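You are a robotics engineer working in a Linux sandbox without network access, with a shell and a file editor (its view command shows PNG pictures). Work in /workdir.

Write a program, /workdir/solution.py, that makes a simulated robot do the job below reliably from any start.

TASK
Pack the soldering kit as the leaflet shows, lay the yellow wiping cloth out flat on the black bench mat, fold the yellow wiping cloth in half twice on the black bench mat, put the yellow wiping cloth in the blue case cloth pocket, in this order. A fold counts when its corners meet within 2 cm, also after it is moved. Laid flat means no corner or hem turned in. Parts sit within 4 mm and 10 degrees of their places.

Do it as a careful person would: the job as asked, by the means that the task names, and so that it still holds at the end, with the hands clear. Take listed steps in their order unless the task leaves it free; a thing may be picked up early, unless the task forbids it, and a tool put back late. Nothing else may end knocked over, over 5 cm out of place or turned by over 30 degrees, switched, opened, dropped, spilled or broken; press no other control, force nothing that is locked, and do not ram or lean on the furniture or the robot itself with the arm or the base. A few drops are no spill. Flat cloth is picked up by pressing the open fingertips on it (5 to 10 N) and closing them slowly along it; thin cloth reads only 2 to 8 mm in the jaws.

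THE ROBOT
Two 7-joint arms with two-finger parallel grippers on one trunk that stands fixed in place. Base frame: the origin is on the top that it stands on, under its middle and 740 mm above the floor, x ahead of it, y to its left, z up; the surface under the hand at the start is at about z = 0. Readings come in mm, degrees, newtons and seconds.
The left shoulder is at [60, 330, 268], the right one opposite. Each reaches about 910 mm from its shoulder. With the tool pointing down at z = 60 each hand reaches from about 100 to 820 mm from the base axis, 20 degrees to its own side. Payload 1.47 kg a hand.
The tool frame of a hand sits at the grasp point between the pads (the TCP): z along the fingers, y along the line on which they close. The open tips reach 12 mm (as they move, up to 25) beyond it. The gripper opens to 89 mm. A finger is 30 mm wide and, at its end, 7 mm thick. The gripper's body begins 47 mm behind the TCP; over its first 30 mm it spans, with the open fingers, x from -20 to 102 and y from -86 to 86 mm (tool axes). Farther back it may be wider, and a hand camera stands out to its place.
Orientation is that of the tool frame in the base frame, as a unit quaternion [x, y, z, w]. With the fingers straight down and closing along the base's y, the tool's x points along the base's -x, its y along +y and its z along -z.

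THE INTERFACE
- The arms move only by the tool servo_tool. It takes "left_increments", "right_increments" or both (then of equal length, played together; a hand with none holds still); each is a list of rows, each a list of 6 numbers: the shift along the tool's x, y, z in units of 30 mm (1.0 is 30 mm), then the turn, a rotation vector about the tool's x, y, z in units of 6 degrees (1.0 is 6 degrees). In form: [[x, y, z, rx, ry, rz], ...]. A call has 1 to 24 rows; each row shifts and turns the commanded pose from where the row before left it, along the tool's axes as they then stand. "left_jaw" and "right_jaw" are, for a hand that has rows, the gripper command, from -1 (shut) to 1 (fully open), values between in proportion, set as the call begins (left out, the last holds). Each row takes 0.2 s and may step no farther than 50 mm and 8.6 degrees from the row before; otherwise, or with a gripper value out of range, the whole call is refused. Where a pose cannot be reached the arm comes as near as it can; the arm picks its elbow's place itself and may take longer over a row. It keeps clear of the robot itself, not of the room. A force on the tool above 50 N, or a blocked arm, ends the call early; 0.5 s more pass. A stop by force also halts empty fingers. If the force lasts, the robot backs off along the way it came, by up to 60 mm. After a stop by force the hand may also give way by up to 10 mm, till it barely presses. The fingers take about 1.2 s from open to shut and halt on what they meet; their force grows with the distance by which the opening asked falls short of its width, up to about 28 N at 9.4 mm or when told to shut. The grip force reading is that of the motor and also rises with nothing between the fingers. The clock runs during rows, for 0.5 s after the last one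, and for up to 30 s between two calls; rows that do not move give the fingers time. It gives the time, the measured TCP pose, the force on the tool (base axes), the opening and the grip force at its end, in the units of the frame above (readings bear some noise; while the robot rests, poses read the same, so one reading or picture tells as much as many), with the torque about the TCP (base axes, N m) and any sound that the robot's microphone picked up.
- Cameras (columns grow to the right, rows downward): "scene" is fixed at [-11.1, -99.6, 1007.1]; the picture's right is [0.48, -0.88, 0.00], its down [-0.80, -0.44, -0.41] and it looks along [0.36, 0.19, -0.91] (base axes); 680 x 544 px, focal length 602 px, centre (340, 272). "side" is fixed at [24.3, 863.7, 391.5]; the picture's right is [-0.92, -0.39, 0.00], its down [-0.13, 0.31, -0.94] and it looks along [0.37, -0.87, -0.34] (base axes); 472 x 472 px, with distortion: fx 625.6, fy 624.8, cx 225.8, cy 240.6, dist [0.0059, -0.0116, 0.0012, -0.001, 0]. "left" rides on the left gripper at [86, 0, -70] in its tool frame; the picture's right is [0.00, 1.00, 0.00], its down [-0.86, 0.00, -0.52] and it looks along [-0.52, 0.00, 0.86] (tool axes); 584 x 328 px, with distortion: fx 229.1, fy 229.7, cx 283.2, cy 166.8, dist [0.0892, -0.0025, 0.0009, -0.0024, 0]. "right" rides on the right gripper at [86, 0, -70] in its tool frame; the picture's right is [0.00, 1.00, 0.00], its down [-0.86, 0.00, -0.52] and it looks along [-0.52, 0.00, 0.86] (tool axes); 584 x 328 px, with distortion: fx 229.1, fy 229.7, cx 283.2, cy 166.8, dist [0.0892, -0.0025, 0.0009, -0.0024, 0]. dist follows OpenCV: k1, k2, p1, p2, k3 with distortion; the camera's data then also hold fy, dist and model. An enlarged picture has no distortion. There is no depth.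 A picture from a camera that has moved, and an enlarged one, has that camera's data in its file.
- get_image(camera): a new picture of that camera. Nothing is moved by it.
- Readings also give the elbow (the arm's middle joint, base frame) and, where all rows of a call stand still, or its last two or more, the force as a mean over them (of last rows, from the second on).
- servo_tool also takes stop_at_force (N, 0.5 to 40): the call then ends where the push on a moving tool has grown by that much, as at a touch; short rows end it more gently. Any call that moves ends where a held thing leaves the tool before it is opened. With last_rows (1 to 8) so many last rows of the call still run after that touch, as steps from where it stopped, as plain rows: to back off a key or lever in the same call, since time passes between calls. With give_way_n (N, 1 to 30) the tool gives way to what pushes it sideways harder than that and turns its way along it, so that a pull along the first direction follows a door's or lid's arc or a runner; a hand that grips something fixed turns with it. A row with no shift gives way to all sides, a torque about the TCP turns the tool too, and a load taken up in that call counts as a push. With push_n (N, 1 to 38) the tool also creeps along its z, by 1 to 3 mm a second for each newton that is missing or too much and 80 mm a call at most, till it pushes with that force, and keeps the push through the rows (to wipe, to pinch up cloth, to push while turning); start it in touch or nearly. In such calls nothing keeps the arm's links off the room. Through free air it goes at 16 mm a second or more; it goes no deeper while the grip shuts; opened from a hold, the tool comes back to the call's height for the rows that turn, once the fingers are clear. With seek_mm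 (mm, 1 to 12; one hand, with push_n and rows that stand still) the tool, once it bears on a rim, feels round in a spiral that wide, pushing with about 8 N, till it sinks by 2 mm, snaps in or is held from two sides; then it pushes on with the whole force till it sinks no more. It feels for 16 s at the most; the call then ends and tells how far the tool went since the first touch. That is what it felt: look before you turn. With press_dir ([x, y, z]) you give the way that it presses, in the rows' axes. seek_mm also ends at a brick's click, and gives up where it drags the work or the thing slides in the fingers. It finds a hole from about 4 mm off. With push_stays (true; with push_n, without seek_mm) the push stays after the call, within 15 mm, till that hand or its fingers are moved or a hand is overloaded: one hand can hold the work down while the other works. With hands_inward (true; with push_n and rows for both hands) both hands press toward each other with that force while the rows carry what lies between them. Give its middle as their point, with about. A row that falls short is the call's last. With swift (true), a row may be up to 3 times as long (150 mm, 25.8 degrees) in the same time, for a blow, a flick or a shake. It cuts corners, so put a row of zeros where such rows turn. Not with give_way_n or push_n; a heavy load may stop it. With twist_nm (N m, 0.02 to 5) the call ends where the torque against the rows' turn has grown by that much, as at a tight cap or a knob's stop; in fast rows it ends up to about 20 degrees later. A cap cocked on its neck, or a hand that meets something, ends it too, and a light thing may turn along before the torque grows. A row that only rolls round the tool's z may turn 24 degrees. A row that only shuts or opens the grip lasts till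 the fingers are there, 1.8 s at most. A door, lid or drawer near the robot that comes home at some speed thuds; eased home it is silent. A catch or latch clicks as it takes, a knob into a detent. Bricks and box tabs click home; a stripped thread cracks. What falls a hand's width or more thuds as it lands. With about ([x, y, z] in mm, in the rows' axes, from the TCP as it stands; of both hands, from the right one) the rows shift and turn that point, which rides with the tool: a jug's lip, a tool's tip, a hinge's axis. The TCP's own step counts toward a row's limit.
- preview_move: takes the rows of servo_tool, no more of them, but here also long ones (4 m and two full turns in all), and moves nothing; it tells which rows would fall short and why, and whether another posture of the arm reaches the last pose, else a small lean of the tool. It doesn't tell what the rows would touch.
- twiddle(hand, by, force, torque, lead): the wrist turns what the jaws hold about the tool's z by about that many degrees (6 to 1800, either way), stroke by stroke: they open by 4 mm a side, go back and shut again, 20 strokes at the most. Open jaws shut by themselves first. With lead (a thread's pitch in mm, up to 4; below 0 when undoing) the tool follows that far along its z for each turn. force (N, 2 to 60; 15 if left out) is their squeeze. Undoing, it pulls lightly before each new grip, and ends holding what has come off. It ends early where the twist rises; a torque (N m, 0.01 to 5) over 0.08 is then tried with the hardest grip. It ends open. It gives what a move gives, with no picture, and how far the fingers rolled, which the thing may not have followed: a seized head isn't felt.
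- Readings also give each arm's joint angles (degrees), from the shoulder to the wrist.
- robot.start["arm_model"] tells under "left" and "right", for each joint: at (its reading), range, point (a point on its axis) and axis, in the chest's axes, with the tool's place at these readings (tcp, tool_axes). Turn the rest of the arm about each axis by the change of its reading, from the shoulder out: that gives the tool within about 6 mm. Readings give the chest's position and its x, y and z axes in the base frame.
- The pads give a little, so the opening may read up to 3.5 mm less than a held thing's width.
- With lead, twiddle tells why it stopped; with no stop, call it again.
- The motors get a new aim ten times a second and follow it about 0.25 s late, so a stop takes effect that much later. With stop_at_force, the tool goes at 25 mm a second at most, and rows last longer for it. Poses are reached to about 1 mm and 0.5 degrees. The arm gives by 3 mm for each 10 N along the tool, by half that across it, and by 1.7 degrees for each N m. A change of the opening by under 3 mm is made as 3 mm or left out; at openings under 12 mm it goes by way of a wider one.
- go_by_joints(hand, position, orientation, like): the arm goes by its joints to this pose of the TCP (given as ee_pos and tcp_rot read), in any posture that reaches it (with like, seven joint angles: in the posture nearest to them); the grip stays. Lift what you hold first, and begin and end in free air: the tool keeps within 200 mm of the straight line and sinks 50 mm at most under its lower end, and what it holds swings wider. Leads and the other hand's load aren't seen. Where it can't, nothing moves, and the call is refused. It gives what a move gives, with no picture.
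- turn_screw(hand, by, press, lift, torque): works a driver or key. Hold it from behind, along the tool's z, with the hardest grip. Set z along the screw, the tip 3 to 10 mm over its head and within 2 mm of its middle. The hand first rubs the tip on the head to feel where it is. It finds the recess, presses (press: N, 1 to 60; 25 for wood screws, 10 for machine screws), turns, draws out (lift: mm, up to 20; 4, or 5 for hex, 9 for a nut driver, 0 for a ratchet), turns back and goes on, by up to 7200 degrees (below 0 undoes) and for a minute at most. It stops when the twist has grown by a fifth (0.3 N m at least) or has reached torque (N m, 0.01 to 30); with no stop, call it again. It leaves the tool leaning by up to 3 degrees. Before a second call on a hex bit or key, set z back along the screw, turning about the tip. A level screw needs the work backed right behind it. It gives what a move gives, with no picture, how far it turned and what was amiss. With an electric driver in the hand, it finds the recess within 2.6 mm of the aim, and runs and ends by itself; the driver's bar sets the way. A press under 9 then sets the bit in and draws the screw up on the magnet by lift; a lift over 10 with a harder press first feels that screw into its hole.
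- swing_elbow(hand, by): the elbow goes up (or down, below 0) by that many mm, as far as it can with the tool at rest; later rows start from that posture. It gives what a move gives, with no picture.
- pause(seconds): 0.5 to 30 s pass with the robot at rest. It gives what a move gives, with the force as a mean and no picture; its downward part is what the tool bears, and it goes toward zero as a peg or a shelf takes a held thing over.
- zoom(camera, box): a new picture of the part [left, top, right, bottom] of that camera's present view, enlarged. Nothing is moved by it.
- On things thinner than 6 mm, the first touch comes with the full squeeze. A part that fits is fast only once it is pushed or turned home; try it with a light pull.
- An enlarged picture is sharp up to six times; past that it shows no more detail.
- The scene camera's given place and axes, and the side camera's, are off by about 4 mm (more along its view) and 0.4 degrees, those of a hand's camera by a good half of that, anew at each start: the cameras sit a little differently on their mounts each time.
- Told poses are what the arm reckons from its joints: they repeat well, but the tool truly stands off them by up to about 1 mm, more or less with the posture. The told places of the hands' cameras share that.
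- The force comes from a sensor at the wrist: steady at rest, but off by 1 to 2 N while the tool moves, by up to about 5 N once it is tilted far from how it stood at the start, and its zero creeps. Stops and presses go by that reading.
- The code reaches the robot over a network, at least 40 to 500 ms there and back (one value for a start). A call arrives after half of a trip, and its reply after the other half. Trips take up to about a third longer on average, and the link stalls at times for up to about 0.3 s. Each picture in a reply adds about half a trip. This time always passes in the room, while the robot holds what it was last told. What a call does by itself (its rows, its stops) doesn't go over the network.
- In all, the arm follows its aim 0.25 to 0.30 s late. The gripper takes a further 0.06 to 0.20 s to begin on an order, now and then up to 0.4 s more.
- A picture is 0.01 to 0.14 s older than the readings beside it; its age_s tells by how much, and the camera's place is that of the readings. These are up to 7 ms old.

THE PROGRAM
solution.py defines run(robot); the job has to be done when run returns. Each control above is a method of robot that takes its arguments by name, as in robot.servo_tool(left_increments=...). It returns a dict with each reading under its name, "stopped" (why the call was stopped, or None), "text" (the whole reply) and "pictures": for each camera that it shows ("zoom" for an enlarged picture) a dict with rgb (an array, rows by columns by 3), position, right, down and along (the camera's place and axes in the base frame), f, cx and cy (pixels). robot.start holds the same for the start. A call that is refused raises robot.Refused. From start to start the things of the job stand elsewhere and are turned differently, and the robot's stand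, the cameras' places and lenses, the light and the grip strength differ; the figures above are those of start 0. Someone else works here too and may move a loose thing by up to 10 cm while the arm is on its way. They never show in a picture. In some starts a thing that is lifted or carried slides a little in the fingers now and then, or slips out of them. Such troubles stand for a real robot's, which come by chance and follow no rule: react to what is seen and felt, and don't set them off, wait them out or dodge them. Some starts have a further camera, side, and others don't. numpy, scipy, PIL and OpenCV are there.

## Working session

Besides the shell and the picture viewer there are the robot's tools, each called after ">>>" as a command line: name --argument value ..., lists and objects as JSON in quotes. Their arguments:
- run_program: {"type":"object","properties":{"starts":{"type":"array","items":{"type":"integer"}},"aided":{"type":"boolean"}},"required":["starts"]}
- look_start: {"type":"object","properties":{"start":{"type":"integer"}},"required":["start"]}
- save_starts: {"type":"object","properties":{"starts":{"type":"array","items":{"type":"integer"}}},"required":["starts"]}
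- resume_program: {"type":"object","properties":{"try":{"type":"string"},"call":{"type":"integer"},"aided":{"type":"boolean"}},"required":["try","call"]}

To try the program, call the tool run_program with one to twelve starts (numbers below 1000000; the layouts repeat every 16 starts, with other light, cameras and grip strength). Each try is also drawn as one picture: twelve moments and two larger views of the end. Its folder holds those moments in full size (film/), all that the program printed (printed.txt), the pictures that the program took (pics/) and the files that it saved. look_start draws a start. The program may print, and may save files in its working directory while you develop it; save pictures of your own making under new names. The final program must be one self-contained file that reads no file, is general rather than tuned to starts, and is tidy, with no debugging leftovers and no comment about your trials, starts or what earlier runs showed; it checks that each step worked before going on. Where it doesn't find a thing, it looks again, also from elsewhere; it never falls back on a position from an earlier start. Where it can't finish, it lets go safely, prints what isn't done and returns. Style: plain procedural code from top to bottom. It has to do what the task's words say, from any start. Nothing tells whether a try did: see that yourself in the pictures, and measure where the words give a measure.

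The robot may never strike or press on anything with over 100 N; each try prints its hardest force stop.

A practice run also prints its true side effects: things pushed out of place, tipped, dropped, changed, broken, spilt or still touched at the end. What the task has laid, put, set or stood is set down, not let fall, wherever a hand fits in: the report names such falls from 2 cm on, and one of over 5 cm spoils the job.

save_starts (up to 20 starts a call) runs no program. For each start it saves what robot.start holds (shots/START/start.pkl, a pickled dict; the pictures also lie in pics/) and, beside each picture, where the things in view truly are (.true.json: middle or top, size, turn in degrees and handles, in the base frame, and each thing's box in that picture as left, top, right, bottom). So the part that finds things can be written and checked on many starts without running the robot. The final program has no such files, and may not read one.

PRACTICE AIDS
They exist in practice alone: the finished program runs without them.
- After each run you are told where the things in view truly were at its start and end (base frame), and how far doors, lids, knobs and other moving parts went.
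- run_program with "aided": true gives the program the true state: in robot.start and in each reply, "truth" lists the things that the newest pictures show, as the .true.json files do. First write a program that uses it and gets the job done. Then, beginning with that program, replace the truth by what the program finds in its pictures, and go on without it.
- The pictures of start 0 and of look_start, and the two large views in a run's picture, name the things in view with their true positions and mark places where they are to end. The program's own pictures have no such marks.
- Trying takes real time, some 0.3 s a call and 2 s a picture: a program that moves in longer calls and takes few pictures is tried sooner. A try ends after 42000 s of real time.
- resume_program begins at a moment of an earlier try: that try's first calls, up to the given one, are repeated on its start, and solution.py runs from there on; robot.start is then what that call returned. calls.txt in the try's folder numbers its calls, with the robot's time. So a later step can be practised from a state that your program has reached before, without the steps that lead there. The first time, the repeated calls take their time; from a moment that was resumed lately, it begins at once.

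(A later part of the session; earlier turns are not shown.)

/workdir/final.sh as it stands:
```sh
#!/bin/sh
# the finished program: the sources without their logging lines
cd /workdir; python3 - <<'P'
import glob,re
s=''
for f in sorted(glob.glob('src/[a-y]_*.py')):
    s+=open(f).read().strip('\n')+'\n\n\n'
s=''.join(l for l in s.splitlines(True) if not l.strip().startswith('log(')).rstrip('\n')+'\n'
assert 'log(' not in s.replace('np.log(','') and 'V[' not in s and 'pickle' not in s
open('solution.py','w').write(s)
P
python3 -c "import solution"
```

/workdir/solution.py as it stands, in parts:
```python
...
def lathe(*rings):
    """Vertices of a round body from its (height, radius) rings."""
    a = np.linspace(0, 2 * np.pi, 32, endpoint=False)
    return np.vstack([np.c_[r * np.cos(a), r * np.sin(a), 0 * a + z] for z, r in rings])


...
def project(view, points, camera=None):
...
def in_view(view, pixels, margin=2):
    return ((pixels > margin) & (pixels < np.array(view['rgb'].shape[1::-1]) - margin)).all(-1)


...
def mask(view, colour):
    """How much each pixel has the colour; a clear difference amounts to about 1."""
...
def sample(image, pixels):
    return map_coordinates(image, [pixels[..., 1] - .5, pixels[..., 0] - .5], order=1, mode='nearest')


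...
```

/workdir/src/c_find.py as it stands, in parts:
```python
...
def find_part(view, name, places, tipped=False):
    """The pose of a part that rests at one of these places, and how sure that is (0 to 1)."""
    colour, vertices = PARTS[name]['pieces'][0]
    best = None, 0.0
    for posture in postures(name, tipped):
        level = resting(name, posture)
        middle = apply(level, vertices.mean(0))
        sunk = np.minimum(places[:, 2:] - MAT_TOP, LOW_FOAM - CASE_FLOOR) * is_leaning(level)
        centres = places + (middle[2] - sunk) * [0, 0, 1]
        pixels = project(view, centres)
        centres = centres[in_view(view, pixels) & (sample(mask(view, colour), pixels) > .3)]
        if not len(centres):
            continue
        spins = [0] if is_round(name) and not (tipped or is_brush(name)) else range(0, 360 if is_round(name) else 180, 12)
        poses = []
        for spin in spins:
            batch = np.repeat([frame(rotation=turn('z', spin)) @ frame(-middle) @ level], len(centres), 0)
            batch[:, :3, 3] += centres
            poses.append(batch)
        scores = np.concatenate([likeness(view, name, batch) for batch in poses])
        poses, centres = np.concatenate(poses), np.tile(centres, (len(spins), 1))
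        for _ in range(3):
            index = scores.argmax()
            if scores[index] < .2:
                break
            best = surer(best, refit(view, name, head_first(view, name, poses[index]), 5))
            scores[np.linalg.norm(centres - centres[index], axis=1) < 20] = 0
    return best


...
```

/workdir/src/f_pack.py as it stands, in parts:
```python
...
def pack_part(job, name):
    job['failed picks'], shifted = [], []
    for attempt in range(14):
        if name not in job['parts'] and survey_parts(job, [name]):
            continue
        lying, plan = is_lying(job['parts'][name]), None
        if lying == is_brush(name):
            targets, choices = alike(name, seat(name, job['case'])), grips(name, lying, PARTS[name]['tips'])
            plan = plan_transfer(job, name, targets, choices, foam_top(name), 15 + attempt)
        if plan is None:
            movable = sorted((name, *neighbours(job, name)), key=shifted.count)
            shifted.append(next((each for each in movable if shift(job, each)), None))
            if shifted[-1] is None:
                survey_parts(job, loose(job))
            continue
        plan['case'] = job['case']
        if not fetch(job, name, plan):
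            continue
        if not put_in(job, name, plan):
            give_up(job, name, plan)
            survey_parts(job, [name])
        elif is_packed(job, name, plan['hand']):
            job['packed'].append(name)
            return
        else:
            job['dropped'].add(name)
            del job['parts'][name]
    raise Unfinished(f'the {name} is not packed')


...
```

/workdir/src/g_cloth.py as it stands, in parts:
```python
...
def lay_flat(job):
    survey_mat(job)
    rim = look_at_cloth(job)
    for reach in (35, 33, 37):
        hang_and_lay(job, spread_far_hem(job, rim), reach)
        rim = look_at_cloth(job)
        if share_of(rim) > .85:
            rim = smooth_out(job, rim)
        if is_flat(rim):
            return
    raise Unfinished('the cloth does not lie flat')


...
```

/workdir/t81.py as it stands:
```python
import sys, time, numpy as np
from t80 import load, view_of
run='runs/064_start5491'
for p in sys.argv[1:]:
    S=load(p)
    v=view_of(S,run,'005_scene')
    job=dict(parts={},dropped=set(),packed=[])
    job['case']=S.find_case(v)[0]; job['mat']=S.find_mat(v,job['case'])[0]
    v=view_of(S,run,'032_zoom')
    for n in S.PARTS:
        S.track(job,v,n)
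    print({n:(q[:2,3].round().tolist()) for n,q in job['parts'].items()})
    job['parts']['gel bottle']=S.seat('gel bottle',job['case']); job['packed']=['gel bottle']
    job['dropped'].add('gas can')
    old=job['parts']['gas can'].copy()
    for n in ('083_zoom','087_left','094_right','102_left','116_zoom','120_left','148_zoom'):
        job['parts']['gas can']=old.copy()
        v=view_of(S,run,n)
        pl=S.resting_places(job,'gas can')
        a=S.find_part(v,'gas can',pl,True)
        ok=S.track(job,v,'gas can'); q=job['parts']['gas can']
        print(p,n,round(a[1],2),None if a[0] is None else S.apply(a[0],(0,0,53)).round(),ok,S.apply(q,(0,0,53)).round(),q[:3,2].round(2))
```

View /workdir/v/m.png

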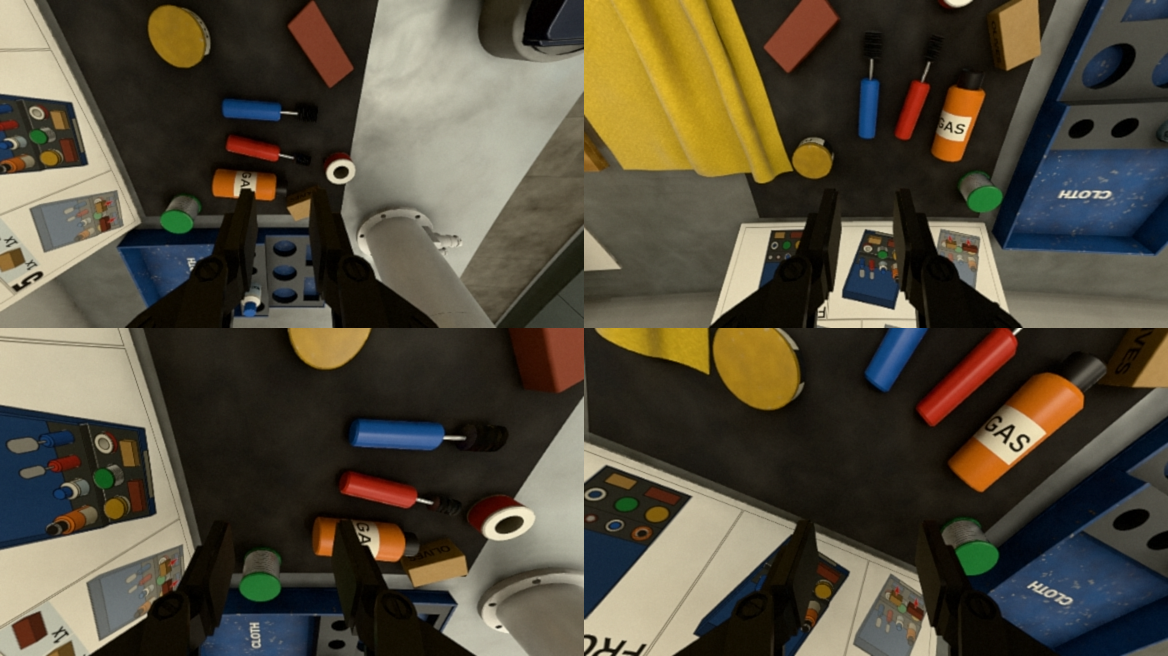

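```bash
cd /workdir; python3 - <<'E'
def rep(p,a,b):
    s=open(p).read(); assert s.count(a)==1,(p,a); open(p,'w').write(s.replace(a,b))
rep('src/c_find.py',"""        pixels = project(view, centres)
        centres = centres[in_view(view, pixels) & (sample(mask(view, colour), pixels) > .3)]
""","""        # A label may cover the middle of a lying part, so its colour is also looked for around that.
        pixels = project(view, centres[:, None] + np.vstack([np.zeros(3), lathe((0, 12 * tipped))[::4]]))
        centres = centres[in_view(view, pixels[:, 0]) & (sample(mask(view, colour), pixels).max(1) > .3)]
""")
rep('src/f_pack.py',"for attempt in range(14):","for attempt in range(20):")
rep('src/g_cloth.py',"for reach in (35, 33, 37):","for reach in (35, 33, 37, 35):")
E
./final.sh; (timeout 100 python3 t81.py solution.py | cut -c1-120 | tail -7) & timeout 150 python3 mock.py 14 2>&1 | tail -3; wait; cp solution.py bak/solution_065.py; rm -rf bak/src_065; cp -r src bak/src_065; diff bak/solution_064.py solution.py
```

```text
Not done: putting the cloth in its pocket (the cloth is not in the pocket).
14 ok, sim 605
solution.py 083_zoom 0.67 [300. 218.  22.] True [300. 218.  22.] [-1.    0.09  0.  ]
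solution.py 087_left 0.22 [279. 225.  22.] False [387. 131.  55.] [0. 0. 1.]
solution.py 094_right 0.14 [ 287. -218.   52.] False [387. 131.  55.] [0. 0. 1.]
solution.py 102_left 0.64 [302. 212.  22.] True [302. 212.  22.] [-1.   0.1  0. ]
solution.py 116_zoom 0.62 [300. 218.  22.] True [300. 218.  22.] [-1.    0.09  0.  ]
solution.py 120_left 0.25 [287. 226.  22.] False [387. 131.  55.] [0. 0. 1.]
solution.py 148_zoom 0.64 [300. 218.  22.] True [300. 218.  22.] [-1.    0.09  0.  ]
482,483c482,484
<         pixels = project(view, centres)
<         centres = centres[in_view(view, pixels) & (sample(mask(view, colour), pixels) > .3)]
---
>         # A label may cover the middle of a lying part, so its colour is also looked for around that.
>         pixels = project(view, centres[:, None] + np.vstack([np.zeros(3), lathe((0, 12 * tipped))[::4]]))
>         centres = centres[in_view(view, pixels[:, 0]) & (sample(mask(view, colour), pixels).max(1) > .3)]
1359c1360
<     for attempt in range(14):
---
>     for attempt in range(20):
1772c1773
<     for reach in (35, 33, 37):
---
>     for reach in (35, 33, 37, 35):
```

>>> run_program --starts '[5601,5602,5603,5604,5605,5606,5607,5608,5609,5610,5611,5612]'

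```text
start 5601: the program ran to its end; ended at 768 s after 424 calls; force stops 0; side effects: none; picture: runs/065_start5601/film.png
truly, at the start (base frame, mm): orange gas can middle [440.0, -15.0, 55.0], turned 139.0 degrees; heat gel bottle middle [247.0, -41.0, 40.0], turned -171.0 degrees; red fitting brush middle [275.0, 75.0, 13.0], turned -90.0 degrees; blue fitting brush middle [287.0, 25.0, 13.0], turned -93.0 degrees; small flux tin middle [424.0, 114.0, 18.0], turned -41.0 degrees; green solder reel middle [228.0, 134.0, 23.0], turned 167.0 degrees; red tape spool middle [327.0, 138.0, 14.0], turned 10.0 degrees; brown abrasive block middle [147.0, 41.0, 15.0], turned 78.0 degrees; small olive box middle [148.0, 140.0, 16.0], turned -98.0 degrees; yellow wiping cloth middle [303.0, -232.0, 9.0], its own corners [[169.0, -156.0, 3.0], [162.0, -336.0, 1.0], [434.0, -363.0, 1.0], [440.0, -128.0, 3.0]], 64% lying open; black bench mat top [323.0, 0.0, 2.0], turned 90.0 degrees; blue case cloth pocket top [431.0, 330.0, 4.0], turned 90.0 degrees; blue soldering case middle [345.0, 330.0, 19.0], turned -90.0 degrees; soldering kit leaflet middle [595.0, -10.0, 133.0], turned -90.0 degrees; yellow pipe tail middle [363.0, -386.0, 49.0], turned 90.0 degrees; blue pipe tail middle [311.0, -386.0, 49.0], turned 90.0 degrees
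truly, at the end (base frame, mm): orange gas can middle [315.0, 405.0, 57.0], turned 139.0 degrees; heat gel bottle middle [315.0, 344.0, 42.0], turned -172.0 degrees; red fitting brush middle [314.0, 292.0, 64.0], turned -178.0 degrees; blue fitting brush middle [314.0, 247.0, 64.0], turned -179.0 degrees; small flux tin middle [253.0, 400.0, 20.0], turned -41.0 degrees; green solder reel middle [253.0, 326.0, 25.0], turned 167.0 degrees; red tape spool middle [253.0, 257.0, 16.0], turned 11.0 degrees; brown abrasive block middle [195.0, 377.0, 17.0], turned 90.0 degrees; small olive box middle [196.0, 276.0, 18.0], turned -89.0 degrees; yellow wiping cloth middle [420.0, 332.0, 11.0], its own corners [[487.0, 251.0, 13.0], [488.0, 262.0, 5.0], [491.0, 259.0, 7.0], [482.0, 251.0, 9.0]], 25% lying open; black bench mat top [323.0, 0.0, 2.0], turned 90.0 degrees; blue case cloth pocket top [431.0, 330.0, 4.0], turned 90.0 degrees; manifold leaflet middle [509.0, -670.0, 133.0], turned -90.0 degrees; new cartridge middle [205.0, 665.0, 30.0], turned 90.0 degrees; blue pipe tail middle [311.0, -386.0, 49.0], turned 90.0 degrees; push-fit stop end middle [194.0, -553.0, 15.0], turned 90.0 degrees

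start 5602: the program ran to its end; ended at 748 s after 462 calls; force stops 0; side effects: none; picture: runs/065_start5602/film.png
truly, at the start (base frame, mm): orange gas can middle [353.0, -46.0, 55.0], turned 63.0 degrees; heat gel bottle middle [300.0, 157.0, 40.0], turned 151.0 degrees; red fitting brush middle [269.0, 68.0, 13.0], turned -103.0 degrees; blue fitting brush middle [240.0, -13.0, 13.0], turned -92.0 degrees; small flux tin middle [386.0, 68.0, 18.0], turned -91.0 degrees; green solder reel middle [393.0, 159.0, 23.0], turned 167.0 degrees; red tape spool middle [424.0, -3.0, 14.0], turned -36.0 degrees; brown abrasive block middle [174.0, -62.0, 15.0], turned -7.0 degrees; small olive box middle [197.0, 145.0, 16.0], turned -27.0 degrees; yellow wiping cloth middle [309.0, -221.0, 6.0], its own corners [[175.0, -148.0, 3.0], [168.0, -327.0, 1.0], [441.0, -354.0, 1.0], [446.0, -119.0, 4.0]], 64% lying open; black bench mat top [322.0, 0.0, 2.0], turned 90.0 degrees; blue case cloth pocket top [431.0, 330.0, 4.0], turned 90.0 degrees; yellow pipe tail middle [363.0, -386.0, 49.0], turned 90.0 degrees; soldering kit leaflet middle [595.0, -10.0, 133.0], turned -90.0 degrees; blue pipe tail middle [311.0, -386.0, 49.0], turned 90.0 degrees; blue soldering case middle [345.0, 330.0, 19.0], turned -90.0 degrees
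truly, at the end (base frame, mm): orange gas can middle [316.0, 404.0, 57.0], turned 65.0 degrees; heat gel bottle middle [316.0, 342.0, 42.0], turned 151.0 degrees; red fitting brush middle [315.0, 292.0, 64.0], turned 178.0 degrees; blue fitting brush middle [314.0, 248.0, 64.0], turned 179.0 degrees; small flux tin middle [253.0, 401.0, 20.0], turned -92.0 degrees; green solder reel middle [252.0, 327.0, 25.0], turned 168.0 degrees; red tape spool middle [253.0, 258.0, 16.0], turned -22.0 degrees; brown abrasive block middle [195.0, 378.0, 17.0], turned -90.0 degrees; small olive box middle [197.0, 275.0, 18.0], turned -90.0 degrees; yellow wiping cloth middle [429.0, 329.0, 11.0], its own corners [[499.0, 258.0, 18.0], [495.0, 255.0, 5.0], [502.0, 254.0, 5.0], [500.0, 255.0, 15.0]], 25% lying open; black bench mat top [322.0, 0.0, 2.0], turned 90.0 degrees; blue case cloth pocket top [431.0, 330.0, 4.0], turned 90.0 degrees; manifold leaflet middle [509.0, -670.0, 133.0], turned -90.0 degrees; pressure reducer leaflet middle [468.0, 805.0, 133.0], turned -90.0 degrees; blue pipe tail middle [311.0, -386.0, 49.0], turned 90.0 degrees; yellow pipe tail middle [363.0, -386.0, 49.0], turned 90.0 degrees

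start 5603: the program ran to its end; ended at 1232 s after 692 calls; force stops 0; side effects: none; picture: runs/065_start5603/film.png
truly, at the start (base frame, mm): orange gas can middle [390.0, 125.0, 55.0], turned 40.0 degrees; heat gel bottle middle [376.0, 191.0, 40.0], turned 178.0 degrees; red fitting brush middle [274.0, 161.0, 13.0], turned -105.0 degrees; blue fitting brush middle [271.0, 101.0, 13.0], turned -94.0 degrees; small flux tin middle [361.0, 23.0, 18.0], turned -59.0 degrees; green solder reel middle [417.0, 264.0, 23.0], turned 90.0 degrees; red tape spool middle [172.0, 187.0, 14.0], turned -177.0 degrees; brown abrasive block middle [213.0, 31.0, 15.0], turned -50.0 degrees; small olive box middle [217.0, 251.0, 16.0], turned -154.0 degrees; yellow wiping cloth middle [256.0, -123.0, 10.0], its own corners [[124.0, -45.0, 1.0], [117.0, -227.0, 1.0], [390.0, -250.0, 1.0], [392.0, -16.0, 3.0]], 64% lying open; black bench mat top [323.0, 100.0, 2.0], turned 90.0 degrees; blue case cloth pocket top [431.0, 430.0, 4.0], turned 90.0 degrees; soldering kit leaflet middle [595.0, 90.0, 133.0], turned -90.0 degrees; blue soldering case middle [345.0, 430.0, 19.0], turned -90.0 degrees; yellow pipe tail middle [363.0, -286.0, 49.0], turned 90.0 degrees; blue pipe tail middle [311.0, -286.0, 49.0], turned 90.0 degrees
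truly, at the end (base frame, mm): orange gas can middle [318.0, 505.0, 57.0], turned 41.0 degrees; heat gel bottle middle [319.0, 443.0, 42.0], turned 177.0 degrees; red fitting brush middle [319.0, 393.0, 64.0], turned 180.0 degrees; blue fitting brush middle [317.0, 349.0, 64.0], turned 180.0 degrees; small flux tin middle [257.0, 501.0, 20.0], turned -85.0 degrees; green solder reel middle [256.0, 427.0, 25.0], turned 89.0 degrees; red tape spool middle [256.0, 358.0, 16.0], turned 154.0 degrees; brown abrasive block middle [199.0, 479.0, 17.0], turned -91.0 degrees; small olive box middle [200.0, 375.0, 18.0], turned -90.0 degrees; yellow wiping cloth middle [426.0, 429.0, 11.0], its own corners [[499.0, 366.0, 16.0], [489.0, 347.0, 5.0], [493.0, 345.0, 6.0], [485.0, 352.0, 12.0]], 26% lying open; black bench mat top [323.0, 100.0, 2.0], turned 90.0 degrees; blue case cloth pocket top [435.0, 430.0, 4.0], turned 90.0 degrees; manifold leaflet middle [509.0, -570.0, 133.0], turned -90.0 degrees; push-fit stop end middle [194.0, -559.0, 15.0], turned 90.0 degrees; yellow valve handle middle [188.0, -610.0, 10.0], turned -99.0 degrees; blue soldering case middle [349.0, 430.0, 19.0], turned -90.0 degrees

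start 5604: the program ran to its end; ended at 791 s after 431 calls; force stops 0; side effects: none; picture: runs/065_start5604/film.png
truly, at the start (base frame, mm): orange gas can middle [437.0, 115.0, 55.0], turned 47.0 degrees; heat gel bottle middle [234.0, 137.0, 40.0], turned 13.0 degrees; red fitting brush middle [278.0, 68.0, 13.0], turned -98.0 degrees; blue fitting brush middle [273.0, 4.0, 13.0], turned -80.0 degrees; small flux tin middle [424.0, -73.0, 18.0], turned 137.0 degrees; green solder reel middle [349.0, 143.0, 23.0], turned -91.0 degrees; red tape spool middle [253.0, -90.0, 14.0], turned -122.0 degrees; brown abrasive block middle [158.0, 26.0, 15.0], turned -56.0 degrees; small olive box middle [383.0, 38.0, 16.0], turned 100.0 degrees; yellow wiping cloth middle [309.0, -221.0, 6.0], its own corners [[175.0, -148.0, 3.0], [168.0, -327.0, 1.0], [441.0, -354.0, 1.0], [446.0, -119.0, 4.0]], 64% lying open; black bench mat top [322.0, 0.0, 2.0], turned 90.0 degrees; blue case cloth pocket top [431.0, 330.0, 4.0], turned 90.0 degrees; soldering kit leaflet middle [595.0, -10.0, 133.0], turned -90.0 degrees; blue soldering case middle [345.0, 330.0, 19.0], turned -90.0 degrees; yellow pipe tail middle [363.0, -386.0, 49.0], turned 90.0 degrees; blue pipe tail middle [311.0, -386.0, 49.0], turned 90.0 degrees
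truly, at the end (base frame, mm): orange gas can middle [315.0, 404.0, 57.0], turned 47.0 degrees; heat gel bottle middle [316.0, 344.0, 42.0], turned 14.0 degrees; red fitting brush middle [315.0, 292.0, 64.0], turned -179.0 degrees; blue fitting brush middle [314.0, 247.0, 64.0], turned -180.0 degrees; small flux tin middle [253.0, 400.0, 20.0], turned 136.0 degrees; green solder reel middle [252.0, 327.0, 25.0], turned -90.0 degrees; red tape spool middle [252.0, 258.0, 16.0], turned -122.0 degrees; brown abrasive block middle [196.0, 377.0, 17.0], turned -90.0 degrees; small olive box middle [197.0, 276.0, 18.0], turned 90.0 degrees; yellow wiping cloth middle [422.0, 329.0, 12.0], its own corners [[490.0, 249.0, 14.0], [486.0, 257.0, 5.0], [490.0, 255.0, 7.0], [485.0, 248.0, 9.0]], 24% lying open; black bench mat top [322.0, 0.0, 2.0], turned 90.0 degrees; blue case cloth pocket top [431.0, 330.0, 4.0], turned 90.0 degrees; manifold leaflet middle [509.0, -670.0, 133.0], turned -90.0 degrees; new cartridge middle [205.0, 665.0, 30.0], turned 90.0 degrees; pressure reducer leaflet middle [468.0, 805.0, 133.0], turned -90.0 degrees; blue pipe tail middle [311.0, -386.0, 49.0], turned 90.0 degrees

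start 5605: the program ran to its end; ended at 737 s after 449 calls; force stops 0; side effects: none; picture: runs/065_start5605/film.png
truly, at the start (base frame, mm): orange gas can middle [145.0, -132.0, 54.0], turned -35.0 degrees; heat gel bottle middle [379.0, -120.0, 40.0], turned -20.0 degrees; red fitting brush middle [277.0, -82.0, 13.0], turned -87.0 degrees; blue fitting brush middle [264.0, -140.0, 13.0], turned -88.0 degrees; small flux tin middle [361.0, -231.0, 18.0], turned -56.0 degrees; green solder reel middle [396.0, -11.0, 23.0], turned 60.0 degrees; red tape spool middle [308.0, -7.0, 14.0], turned 142.0 degrees; brown abrasive block middle [266.0, -235.0, 15.0], turned 95.0 degrees; small olive box middle [193.0, 25.0, 16.0], turned -14.0 degrees; yellow wiping cloth middle [297.0, -385.0, 9.0], its own corners [[164.0, -305.0, 3.0], [154.0, -486.0, 1.0], [426.0, -516.0, 1.0], [434.0, -282.0, 3.0]], 64% lying open; black bench mat top [323.0, -150.0, 2.0], turned 90.0 degrees; blue case cloth pocket top [431.0, 180.0, 4.0], turned 90.0 degrees; yellow pipe tail middle [363.0, -536.0, 49.0], turned 90.0 degrees; blue pipe tail middle [311.0, -536.0, 49.0], turned 90.0 degrees; white pipe liner middle [363.0, -584.0, 17.0], turned 90.0 degrees; red pipe tail middle [259.0, -536.0, 49.0], turned 90.0 degrees
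truly, at the end (base frame, mm): orange gas can middle [315.0, 253.0, 57.0], turned -37.0 degrees; heat gel bottle middle [315.0, 193.0, 42.0], turned -20.0 degrees; red fitting brush middle [315.0, 142.0, 64.0], turned -179.0 degrees; blue fitting brush middle [315.0, 98.0, 64.0], turned -180.0 degrees; small flux tin middle [253.0, 250.0, 20.0], turned -58.0 degrees; green solder reel middle [253.0, 177.0, 25.0], turned 59.0 degrees; red tape spool middle [253.0, 107.0, 16.0], turned 140.0 degrees; brown abrasive block middle [196.0, 227.0, 17.0], turned 90.0 degrees; small olive box middle [196.0, 125.0, 18.0], turned -90.0 degrees; yellow wiping cloth middle [426.0, 181.0, 12.0], its own corners [[495.0, 105.0, 18.0], [494.0, 113.0, 5.0], [501.0, 111.0, 7.0], [493.0, 103.0, 9.0]], 24% lying open; black bench mat top [323.0, -150.0, 2.0], turned 90.0 degrees; blue case cloth pocket top [431.0, 180.0, 4.0], turned 90.0 degrees; pressure reducer leaflet middle [468.0, 655.0, 133.0], turned -90.0 degrees; blue pipe tail middle [311.0, -536.0, 49.0], turned 90.0 degrees; yellow pipe tail middle [363.0, -536.0, 49.0], turned 90.0 degrees; red pipe tail middle [259.0, -536.0, 49.0], turned 90.0 degrees

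start 5606: the program ran to its end; ended at 791 s after 458 calls; force stops 1, the hardest at 50 N; side effects: none; picture: runs/065_start5606/film.png
truly, at the start (base frame, mm): orange gas can middle [426.0, -42.0, 55.0], turned -14.0 degrees; heat gel bottle middle [400.0, 42.0, 40.0], turned 58.0 degrees; red fitting brush middle [299.0, 78.0, 13.0], turned -91.0 degrees; blue fitting brush middle [295.0, 28.0, 13.0], turned -90.0 degrees; small flux tin middle [338.0, -61.0, 18.0], turned -90.0 degrees; green solder reel middle [388.0, 146.0, 23.0], turned -134.0 degrees; red tape spool middle [233.0, -70.0, 14.0], turned 8.0 degrees; brown abrasive block middle [169.0, -12.0, 15.0], turned 106.0 degrees; small olive box middle [293.0, 140.0, 16.0], turned -148.0 degrees; yellow wiping cloth middle [309.0, -221.0, 6.0], its own corners [[175.0, -148.0, 3.0], [168.0, -327.0, 1.0], [441.0, -354.0, 1.0], [446.0, -119.0, 4.0]], 64% lying open; black bench mat top [322.0, 0.0, 2.0], turned 90.0 degrees; blue case cloth pocket top [431.0, 330.0, 4.0], turned 90.0 degrees; soldering kit leaflet middle [595.0, -10.0, 133.0], turned -90.0 degrees; blue soldering case middle [345.0, 330.0, 19.0], turned -90.0 degrees; yellow pipe tail middle [363.0, -386.0, 49.0], turned 90.0 degrees; blue pipe tail middle [311.0, -386.0, 49.0], turned 90.0 degrees
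truly, at the end (base frame, mm): orange gas can middle [314.0, 404.0, 57.0], turned -14.0 degrees; heat gel bottle middle [315.0, 343.0, 42.0], turned 58.0 degrees; red fitting brush middle [315.0, 291.0, 64.0], turned 178.0 degrees; blue fitting brush middle [315.0, 247.0, 64.0], turned 177.0 degrees; small flux tin middle [252.0, 400.0, 20.0], turned -90.0 degrees; green solder reel middle [253.0, 325.0, 25.0], turned -135.0 degrees; red tape spool middle [253.0, 257.0, 16.0], turned 24.0 degrees; brown abrasive block middle [195.0, 378.0, 17.0], turned 90.0 degrees; small olive box middle [195.0, 274.0, 18.0], turned -89.0 degrees; yellow wiping cloth middle [420.0, 322.0, 12.0], its own corners [[491.0, 249.0, 12.0], [487.0, 249.0, 5.0], [491.0, 247.0, 6.0], [485.0, 244.0, 9.0]], 24% lying open; black bench mat top [322.0, 0.0, 2.0], turned 90.0 degrees; blue case cloth pocket top [431.0, 330.0, 4.0], turned 90.0 degrees; manifold leaflet middle [509.0, -670.0, 133.0], turned -90.0 degrees; new cartridge middle [205.0, 665.0, 30.0], turned 90.0 degrees; blue pipe tail middle [311.0, -386.0, 49.0], turned 90.0 degrees; yellow pipe tail middle [363.0, -386.0, 49.0], turned 90.0 degrees

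start 5607: the program ran to its end; ended at 772 s after 474 calls; force stops 0; side effects: none; picture: runs/065_start5607/film.png
truly, at the start (base frame, mm): orange gas can middle [412.0, 37.0, 55.0], turned 143.0 degrees; heat gel bottle middle [316.0, 139.0, 40.0], turned -6.0 degrees; red fitting brush middle [275.0, 75.0, 13.0], turned -90.0 degrees; blue fitting brush middle [299.0, 27.0, 13.0], turned -87.0 degrees; small flux tin middle [343.0, -44.0, 18.0], turned 78.0 degrees; green solder reel middle [194.0, 127.0, 23.0], turned 86.0 degrees; red tape spool middle [417.0, 113.0, 14.0], turned -161.0 degrees; brown abrasive block middle [213.0, -64.0, 15.0], turned -103.0 degrees; small olive box middle [252.0, 148.0, 16.0], turned -88.0 degrees; yellow wiping cloth middle [321.0, -236.0, 10.0], its own corners [[188.0, -158.0, 3.0], [180.0, -338.0, 1.0], [453.0, -365.0, 1.0], [459.0, -132.0, 3.0]], 64% lying open; black bench mat top [322.0, 0.0, 2.0], turned 90.0 degrees; blue case cloth pocket top [431.0, 330.0, 4.0], turned 90.0 degrees; soldering kit leaflet middle [595.0, -10.0, 133.0], turned -90.0 degrees; blue soldering case middle [345.0, 330.0, 19.0], turned -90.0 degrees; yellow pipe tail middle [363.0, -386.0, 49.0], turned 90.0 degrees; blue pipe tail middle [311.0, -386.0, 49.0], turned 90.0 degrees
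truly, at the end (base frame, mm): orange gas can middle [314.0, 405.0, 57.0], turned 142.0 degrees; heat gel bottle middle [315.0, 343.0, 42.0], turned -6.0 degrees; red fitting brush middle [314.0, 293.0, 64.0], turned -179.0 degrees; blue fitting brush middle [314.0, 249.0, 64.0], turned 180.0 degrees; small flux tin middle [251.0, 401.0, 20.0], turned 80.0 degrees; green solder reel middle [252.0, 326.0, 25.0], turned 86.0 degrees; red tape spool middle [254.0, 258.0, 16.0], turned -162.0 degrees; brown abrasive block middle [197.0, 378.0, 17.0], turned -90.0 degrees; small olive box middle [196.0, 276.0, 18.0], turned -90.0 degrees; yellow wiping cloth middle [427.0, 313.0, 11.0], its own corners [[514.0, 263.0, 9.0], [469.0, 225.0, 32.0], [495.0, 242.0, 5.0], [504.0, 244.0, 8.0]], 26% lying open; black bench mat top [322.0, 0.0, 2.0], turned 90.0 degrees; blue case cloth pocket top [431.0, 331.0, 4.0], turned 90.0 degrees; manifold leaflet middle [509.0, -670.0, 133.0], turned -90.0 degrees; new cartridge middle [205.0, 665.0, 30.0], turned 90.0 degrees; push-fit stop end middle [194.0, -553.0, 15.0], turned 90.0 degrees; blue pipe tail middle [311.0, -386.0, 49.0], turned 90.0 degrees

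start 5608: the program ran to its end; ended at 653 s after 415 calls; force stops 0; side effects: none; picture: runs/065_start5608/film.png
truly, at the start (base frame, mm): orange gas can middle [393.0, 208.0, 55.0], turned 156.0 degrees; heat gel bottle middle [258.0, 232.0, 40.0], turned -124.0 degrees; red fitting brush middle [275.0, 175.0, 13.0], turned -90.0 degrees; blue fitting brush middle [279.0, 135.0, 13.0], turned -90.0 degrees; small flux tin middle [440.0, 26.0, 18.0], turned -74.0 degrees; green solder reel middle [411.0, 129.0, 23.0], turned -109.0 degrees; red tape spool middle [297.0, 6.0, 14.0], turned -52.0 degrees; brown abrasive block middle [185.0, 56.0, 15.0], turned 13.0 degrees; small olive box middle [153.0, 169.0, 16.0], turned -138.0 degrees; yellow wiping cloth middle [261.0, -132.0, 9.0], its own corners [[128.0, -57.0, 1.0], [123.0, -240.0, 1.0], [396.0, -259.0, 1.0], [395.0, -24.0, 3.0]], 63% lying open; black bench mat top [323.0, 100.0, 2.0], turned 90.0 degrees; blue case cloth pocket top [431.0, 430.0, 4.0], turned 90.0 degrees; blue soldering case middle [345.0, 430.0, 19.0], turned -90.0 degrees; soldering kit leaflet middle [595.0, 90.0, 133.0], turned -90.0 degrees; yellow pipe tail middle [363.0, -286.0, 49.0], turned 90.0 degrees; blue pipe tail middle [311.0, -286.0, 49.0], turned 90.0 degrees
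truly, at the end (base frame, mm): orange gas can middle [315.0, 504.0, 57.0], turned 155.0 degrees; heat gel bottle middle [315.0, 443.0, 42.0], turned -125.0 degrees; red fitting brush middle [316.0, 391.0, 64.0], turned 180.0 degrees; blue fitting brush middle [315.0, 347.0, 64.0], turned -157.0 degrees; small flux tin middle [252.0, 500.0, 20.0], turned -74.0 degrees; green solder reel middle [253.0, 426.0, 25.0], turned -142.0 degrees; red tape spool middle [253.0, 357.0, 16.0], turned -51.0 degrees; brown abrasive block middle [195.0, 477.0, 17.0], turned 90.0 degrees; small olive box middle [196.0, 375.0, 18.0], turned -91.0 degrees; yellow wiping cloth middle [427.0, 430.0, 12.0], its own corners [[499.0, 355.0, 15.0], [496.0, 363.0, 5.0], [501.0, 361.0, 6.0], [492.0, 354.0, 12.0]], 24% lying open; black bench mat top [323.0, 100.0, 2.0], turned 90.0 degrees; blue case cloth pocket top [432.0, 430.0, 4.0], turned 90.0 degrees; manifold leaflet middle [509.0, -570.0, 133.0], turned -90.0 degrees; yellow valve handle middle [188.0, -610.0, 10.0], turned -99.0 degrees; blue soldering case middle [345.0, 430.0, 19.0], turned -90.0 degrees; white pipe liner middle [363.0, -334.0, 17.0], turned 90.0 degrees

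start 5609: the program ran to its end; ended at 698 s after 410 calls; force stops 0; side effects: none; picture: runs/065_start5609/film.png
truly, at the start (base frame, mm): orange gas can middle [422.0, 76.0, 55.0], turned -108.0 degrees; heat gel bottle middle [442.0, 143.0, 40.0], turned -30.0 degrees; red fitting brush middle [272.0, 73.0, 13.0], turned -88.0 degrees; blue fitting brush middle [283.0, 17.0, 13.0], turned -102.0 degrees; small flux tin middle [434.0, -56.0, 18.0], turned -84.0 degrees; green solder reel middle [345.0, 158.0, 23.0], turned -143.0 degrees; red tape spool middle [342.0, -101.0, 14.0], turned 2.0 degrees; brown abrasive block middle [157.0, -32.0, 15.0], turned 14.0 degrees; small olive box middle [204.0, 136.0, 16.0], turned -97.0 degrees; yellow wiping cloth middle [309.0, -221.0, 6.0], its own corners [[175.0, -148.0, 3.0], [168.0, -327.0, 1.0], [441.0, -354.0, 1.0], [446.0, -119.0, 4.0]], 64% lying open; black bench mat top [322.0, 0.0, 2.0], turned 90.0 degrees; blue case cloth pocket top [431.0, 330.0, 4.0], turned 90.0 degrees; soldering kit leaflet middle [595.0, -10.0, 133.0], turned -90.0 degrees; blue soldering case middle [345.0, 330.0, 19.0], turned -90.0 degrees; yellow pipe tail middle [363.0, -386.0, 49.0], turned 90.0 degrees; blue pipe tail middle [311.0, -386.0, 49.0], turned 90.0 degrees
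truly, at the end (base frame, mm): orange gas can middle [314.0, 405.0, 57.0], turned -109.0 degrees; heat gel bottle middle [315.0, 343.0, 42.0], turned -31.0 degrees; red fitting brush middle [316.0, 292.0, 64.0], turned -178.0 degrees; blue fitting brush middle [315.0, 247.0, 64.0], turned -177.0 degrees; small flux tin middle [253.0, 400.0, 20.0], turned -76.0 degrees; green solder reel middle [252.0, 326.0, 25.0], turned -143.0 degrees; red tape spool middle [252.0, 257.0, 16.0], turned 2.0 degrees; brown abrasive block middle [195.0, 377.0, 17.0], turned 90.0 degrees; small olive box middle [196.0, 274.0, 18.0], turned -90.0 degrees; yellow wiping cloth middle [420.0, 330.0, 11.0], its own corners [[489.0, 251.0, 15.0], [482.0, 259.0, 5.0], [487.0, 255.0, 6.0], [487.0, 251.0, 12.0]], 25% lying open; black bench mat top [322.0, 0.0, 2.0], turned 90.0 degrees; blue case cloth pocket top [431.0, 330.0, 4.0], turned 90.0 degrees; manifold leaflet middle [509.0, -670.0, 133.0], turned -90.0 degrees; new cartridge middle [205.0, 665.0, 30.0], turned 90.0 degrees; push-fit stop end middle [194.0, -553.0, 15.0], turned 90.0 degrees; blue pipe tail middle [311.0, -386.0, 49.0], turned 90.0 degrees

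start 5610: the program ran to its end; ended at 790 s after 433 calls; force stops 0; side effects: none; picture: runs/065_start5610/film.png
truly, at the start (base frame, mm): orange gas can middle [400.0, 23.0, 55.0], turned 100.0 degrees; heat gel bottle middle [413.0, 119.0, 40.0], turned 48.0 degrees; red fitting brush middle [272.0, 64.0, 13.0], turned -105.0 degrees; blue fitting brush middle [273.0, -33.0, 13.0], turned -107.0 degrees; small flux tin middle [423.0, -58.0, 18.0], turned -27.0 degrees; green solder reel middle [290.0, 146.0, 23.0], turned 38.0 degrees; red tape spool middle [149.0, 45.0, 14.0], turned -128.0 degrees; brown abrasive block middle [146.0, -36.0, 15.0], turned 162.0 degrees; small olive box middle [182.0, 160.0, 16.0], turned 69.0 degrees; yellow wiping cloth middle [309.0, -221.0, 6.0], its own corners [[175.0, -148.0, 3.0], [168.0, -327.0, 1.0], [441.0, -354.0, 1.0], [446.0, -119.0, 4.0]], 64% lying open; black bench mat top [322.0, 0.0, 2.0], turned 90.0 degrees; blue case cloth pocket top [431.0, 330.0, 4.0], turned 90.0 degrees; soldering kit leaflet middle [595.0, -10.0, 133.0], turned -90.0 degrees; blue soldering case middle [345.0, 330.0, 19.0], turned -90.0 degrees; yellow pipe tail middle [363.0, -386.0, 49.0], turned 90.0 degrees; blue pipe tail middle [311.0, -386.0, 49.0], turned 90.0 degrees
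truly, at the end (base frame, mm): orange gas can middle [315.0, 405.0, 57.0], turned 103.0 degrees; heat gel bottle middle [315.0, 343.0, 42.0], turned 49.0 degrees; red fitting brush middle [315.0, 292.0, 64.0], turned 180.0 degrees; blue fitting brush middle [315.0, 248.0, 64.0], turned 180.0 degrees; small flux tin middle [251.0, 400.0, 20.0], turned -29.0 degrees; green solder reel middle [252.0, 326.0, 25.0], turned 38.0 degrees; red tape spool middle [253.0, 257.0, 16.0], turned -131.0 degrees; brown abrasive block middle [196.0, 377.0, 17.0], turned 91.0 degrees; small olive box middle [196.0, 276.0, 18.0], turned 90.0 degrees; yellow wiping cloth middle [426.0, 326.0, 12.0], its own corners [[495.0, 241.0, 19.0], [488.0, 262.0, 5.0], [493.0, 259.0, 6.0], [495.0, 238.0, 10.0]], 26% lying open; black bench mat top [322.0, 0.0, 2.0], turned 90.0 degrees; blue case cloth pocket top [431.0, 330.0, 4.0], turned 90.0 degrees; manifold leaflet middle [509.0, -670.0, 133.0], turned -90.0 degrees; push-fit stop end middle [194.0, -553.0, 15.0], turned 90.0 degrees; blue pipe tail middle [311.0, -386.0, 49.0], turned 90.0 degrees; yellow pipe tail middle [363.0, -386.0, 49.0], turned 90.0 degrees

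start 5611: the program ran to its end; ended at 657 s after 434 calls; force stops 0; side effects: none; picture: runs/065_start5611/film.png
truly, at the start (base frame, mm): orange gas can middle [417.0, -236.0, 55.0], turned -126.0 degrees; heat gel bottle middle [177.0, -150.0, 40.0], turned 168.0 degrees; red fitting brush middle [275.0, -120.0, 13.0], turned -89.0 degrees; blue fitting brush middle [278.0, -178.0, 13.0], turned -83.0 degrees; small flux tin middle [385.0, -162.0, 18.0], turned 90.0 degrees; green solder reel middle [430.0, -90.0, 23.0], turned 159.0 degrees; red tape spool middle [346.0, -257.0, 14.0], turned 71.0 degrees; brown abrasive block middle [208.0, -238.0, 15.0], turned 170.0 degrees; small olive box middle [268.0, -49.0, 16.0], turned -135.0 degrees; yellow wiping cloth middle [309.0, -421.0, 6.0], its own corners [[175.0, -348.0, 3.0], [168.0, -527.0, 1.0], [441.0, -554.0, 1.0], [446.0, -319.0, 4.0]], 64% lying open; black bench mat top [323.0, -200.0, 2.0], turned 90.0 degrees; blue case cloth pocket top [431.0, 130.0, 4.0], turned 90.0 degrees; yellow pipe tail middle [363.0, -586.0, 49.0], turned 90.0 degrees; blue pipe tail middle [311.0, -586.0, 49.0], turned 90.0 degrees; red pipe tail middle [259.0, -586.0, 49.0], turned 90.0 degrees; soldering kit leaflet middle [595.0, -210.0, 133.0], turned -90.0 degrees
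truly, at the end (base frame, mm): orange gas can middle [315.0, 204.0, 57.0], turned -127.0 degrees; heat gel bottle middle [314.0, 143.0, 42.0], turned 169.0 degrees; red fitting brush middle [315.0, 93.0, 64.0], turned -177.0 degrees; blue fitting brush middle [314.0, 48.0, 64.0], turned -177.0 degrees; small flux tin middle [253.0, 200.0, 20.0], turned 89.0 degrees; green solder reel middle [254.0, 126.0, 25.0], turned 159.0 degrees; red tape spool middle [253.0, 58.0, 16.0], turned 88.0 degrees; brown abrasive block middle [197.0, 178.0, 17.0], turned 90.0 degrees; small olive box middle [196.0, 75.0, 18.0], turned -90.0 degrees; yellow wiping cloth middle [425.0, 134.0, 12.0], its own corners [[495.0, 58.0, 20.0], [492.0, 68.0, 5.0], [501.0, 68.0, 6.0], [489.0, 50.0, 11.0]], 24% lying open; black bench mat top [323.0, -200.0, 2.0], turned 90.0 degrees; blue case cloth pocket top [431.0, 130.0, 4.0], turned 90.0 degrees; pressure reducer leaflet middle [468.0, 605.0, 133.0], turned -90.0 degrees; blue pipe tail middle [311.0, -586.0, 49.0], turned 90.0 degrees; yellow pipe tail middle [363.0, -586.0, 49.0], turned 90.0 degrees; red pipe tail middle [259.0, -586.0, 49.0], turned 90.0 degrees

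start 5612: the program ran to its end; ended at 920 s after 473 calls; force stops 0; side effects: none; picture: runs/065_start5612/film.png
truly, at the start (base frame, mm): orange gas can middle [455.0, -57.0, 55.0], turned 147.0 degrees; heat gel bottle middle [426.0, 22.0, 40.0], turned 18.0 degrees; red fitting brush middle [281.0, 63.0, 13.0], turned -71.0 degrees; blue fitting brush middle [280.0, 0.0, 13.0], turned -90.0 degrees; small flux tin middle [353.0, -80.0, 18.0], turned 10.0 degrees; green solder reel middle [382.0, 130.0, 23.0], turned -97.0 degrees; red tape spool middle [153.0, -70.0, 14.0], turned 13.0 degrees; brown abrasive block middle [244.0, -71.0, 15.0], turned 41.0 degrees; small olive box middle [214.0, 135.0, 16.0], turned -163.0 degrees; yellow wiping cloth middle [309.0, -221.0, 6.0], its own corners [[175.0, -148.0, 3.0], [168.0, -327.0, 1.0], [441.0, -354.0, 1.0], [446.0, -119.0, 4.0]], 64% lying open; black bench mat top [322.0, 0.0, 2.0], turned 90.0 degrees; blue case cloth pocket top [431.0, 330.0, 4.0], turned 90.0 degrees; soldering kit leaflet middle [595.0, -10.0, 133.0], turned -90.0 degrees; yellow pipe tail middle [363.0, -386.0, 49.0], turned 90.0 degrees; blue pipe tail middle [311.0, -386.0, 49.0], turned 90.0 degrees; red pipe tail middle [259.0, -386.0, 49.0], turned 90.0 degrees
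truly, at the end (base frame, mm): orange gas can middle [315.0, 405.0, 57.0], turned 160.0 degrees; heat gel bottle middle [315.0, 342.0, 42.0], turned 17.0 degrees; red fitting brush middle [315.0, 292.0, 64.0], turned -180.0 degrees; blue fitting brush middle [315.0, 249.0, 64.0], turned 179.0 degrees; small flux tin middle [253.0, 400.0, 20.0], turned 12.0 degrees; green solder reel middle [253.0, 326.0, 25.0], turned -97.0 degrees; red tape spool middle [254.0, 258.0, 16.0], turned 16.0 degrees; brown abrasive block middle [195.0, 379.0, 17.0], turned -90.0 degrees; small olive box middle [195.0, 274.0, 18.0], turned -90.0 degrees; yellow wiping cloth middle [429.0, 318.0, 12.0], its own corners [[509.0, 256.0, 16.0], [495.0, 249.0, 5.0], [509.0, 250.0, 5.0], [503.0, 249.0, 15.0]], 25% lying open; black bench mat top [322.0, 0.0, 2.0], turned 90.0 degrees; blue case cloth pocket top [431.0, 330.0, 4.0], turned 90.0 degrees; manifold leaflet middle [509.0, -670.0, 133.0], turned -90.0 degrees; new cartridge middle [205.0, 665.0, 30.0], turned 90.0 degrees; blue pipe tail middle [311.0, -386.0, 49.0], turned 90.0 degrees; yellow pipe tail middle [363.0, -386.0, 49.0], turned 90.0 degrees
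```

```bash
cd /workdir; cmp solution.py bak/solution_065.py && echo same; cat > r065.py <<'E'
import numpy as np, itertools
C={5601:[[487,251,13],[488,262,5],[491,259,7],[482,251,9]],
5602:[[499,258,18],[495,255,5],[502,254,5],[500,255,15]],
5603:[[499,366,16],[489,347,5],[493,345,6],[485,352,12]],
5604:[[490,249,14],[486,257,5],[490,255,7],[485,248,9]],
5605:[[495,105,18],[494,113,5],[501,111,7],[493,103,9]],
5606:[[491,249,12],[487,249,5],[491,247,6],[485,244,9]],
5607:[[514,263,9],[469,225,32],[495,242,5],[504,244,8]],
5608:[[499,355,15],[496,363,5],[501,361,6],[492,354,12]],
5609:[[489,251,15],[482,259,5],[487,255,6],[487,251,12]],
5610:[[495,241,19],[488,262,5],[493,259,6],[495,238,10]],
5611:[[495,58,20],[492,68,5],[501,68,6],[489,50,11]],
5612:[[509,256,16],[495,249,5],[509,250,5],[503,249,15]]}
for s,c in C.items():
    c=np.array(c,float); d={'ABCD'[i]+'ABCD'[j]:round(np.linalg.norm(c[i]-c[j]),1) for i,j in itertools.combinations(range(4),2)}
    print(s,max(d.values()),{k:float(v) for k,v in d.items()})
E
python3 r065.py; for s in $(seq 5601 5612); do echo $s $(cut -c1-200 runs/065_start$s/printed.txt); done; cat t70.py
```

```text
same
5601 13.6 {'AB': 13.6, 'AC': 10.8, 'AD': 6.4, 'BC': 4.7, 'BD': 13.2, 'CD': 12.2}
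5602 13.9 {'AB': 13.9, 'AC': 13.9, 'AD': 4.4, 'BC': 7.1, 'BD': 11.2, 'CD': 10.2}
5603 24.1 {'AB': 24.1, 'AC': 24.0, 'AD': 20.2, 'BC': 4.6, 'BD': 9.5, 'CD': 12.2}
5604 12.7 {'AB': 12.7, 'AC': 9.2, 'AD': 7.1, 'BC': 4.9, 'BD': 9.9, 'CD': 8.8}
5605 15.3 {'AB': 15.3, 'AC': 13.9, 'AD': 9.4, 'BC': 7.5, 'BD': 10.8, 'CD': 11.5}
5606 8.4 {'AB': 8.1, 'AC': 6.3, 'AD': 8.4, 'BC': 4.6, 'BD': 6.7, 'CD': 7.3}
5607 63.2 {'AB': 63.2, 'AC': 28.6, 'AD': 21.5, 'BC': 41.2, 'BD': 46.5, 'CD': 9.7}
5608 13.2 {'AB': 13.2, 'AC': 11.0, 'AD': 7.7, 'BC': 5.5, 'BD': 12.1, 'CD': 12.9}
5609 14.6 {'AB': 14.6, 'AC': 10.0, 'AD': 3.6, 'BC': 6.5, 'BD': 11.7, 'CD': 7.2}
5610 26.2 {'AB': 26.2, 'AC': 22.3, 'AD': 9.5, 'BC': 5.9, 'BD': 25.5, 'CD': 21.5}
5611 22.2 {'AB': 18.3, 'AC': 18.2, 'AD': 13.5, 'BC': 9.1, 'BD': 19.2, 'CD': 22.2}
5612 19.1 {'AB': 19.1, 'AC': 12.5, 'AD': 9.3, 'BC': 14.0, 'BD': 12.8, 'CD': 11.7}
5601
5602
5603
5604
5605
5606
5607
5608
5609
5610
5611
5612
# last scene zooms of runs: t70.py RUN index(-1 last) starts
import sys,glob,os,json,cv2,numpy as np
run,idx=sys.argv[1],int(sys.argv[2]); ims=[]
for s in sys.argv[3:]:
    d='runs/%s_start%s'%(run,s)
    pics=sorted(glob.glob(d+'/pics/*.png'),key=lambda f:int(os.path.basename(f).split('_')[0]))
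    z=[b for a,b in zip(pics,pics[1:]) if a.endswith('scene.png') and b.endswith('zoom.png')]
    im=cv2.imread(z[idx]); im=cv2.resize(im,(480,384),interpolation=cv2.INTER_AREA); cv2.putText(im,s,(3,14),0,.5,(255,255,255),1); ims.append(im)
while len(ims)%3: ims.append(0*ims[0])
cv2.imwrite('v/m.png',np.vstack([np.hstack(ims[i:i+3]) for i in range(0,len(ims),3)]))
```

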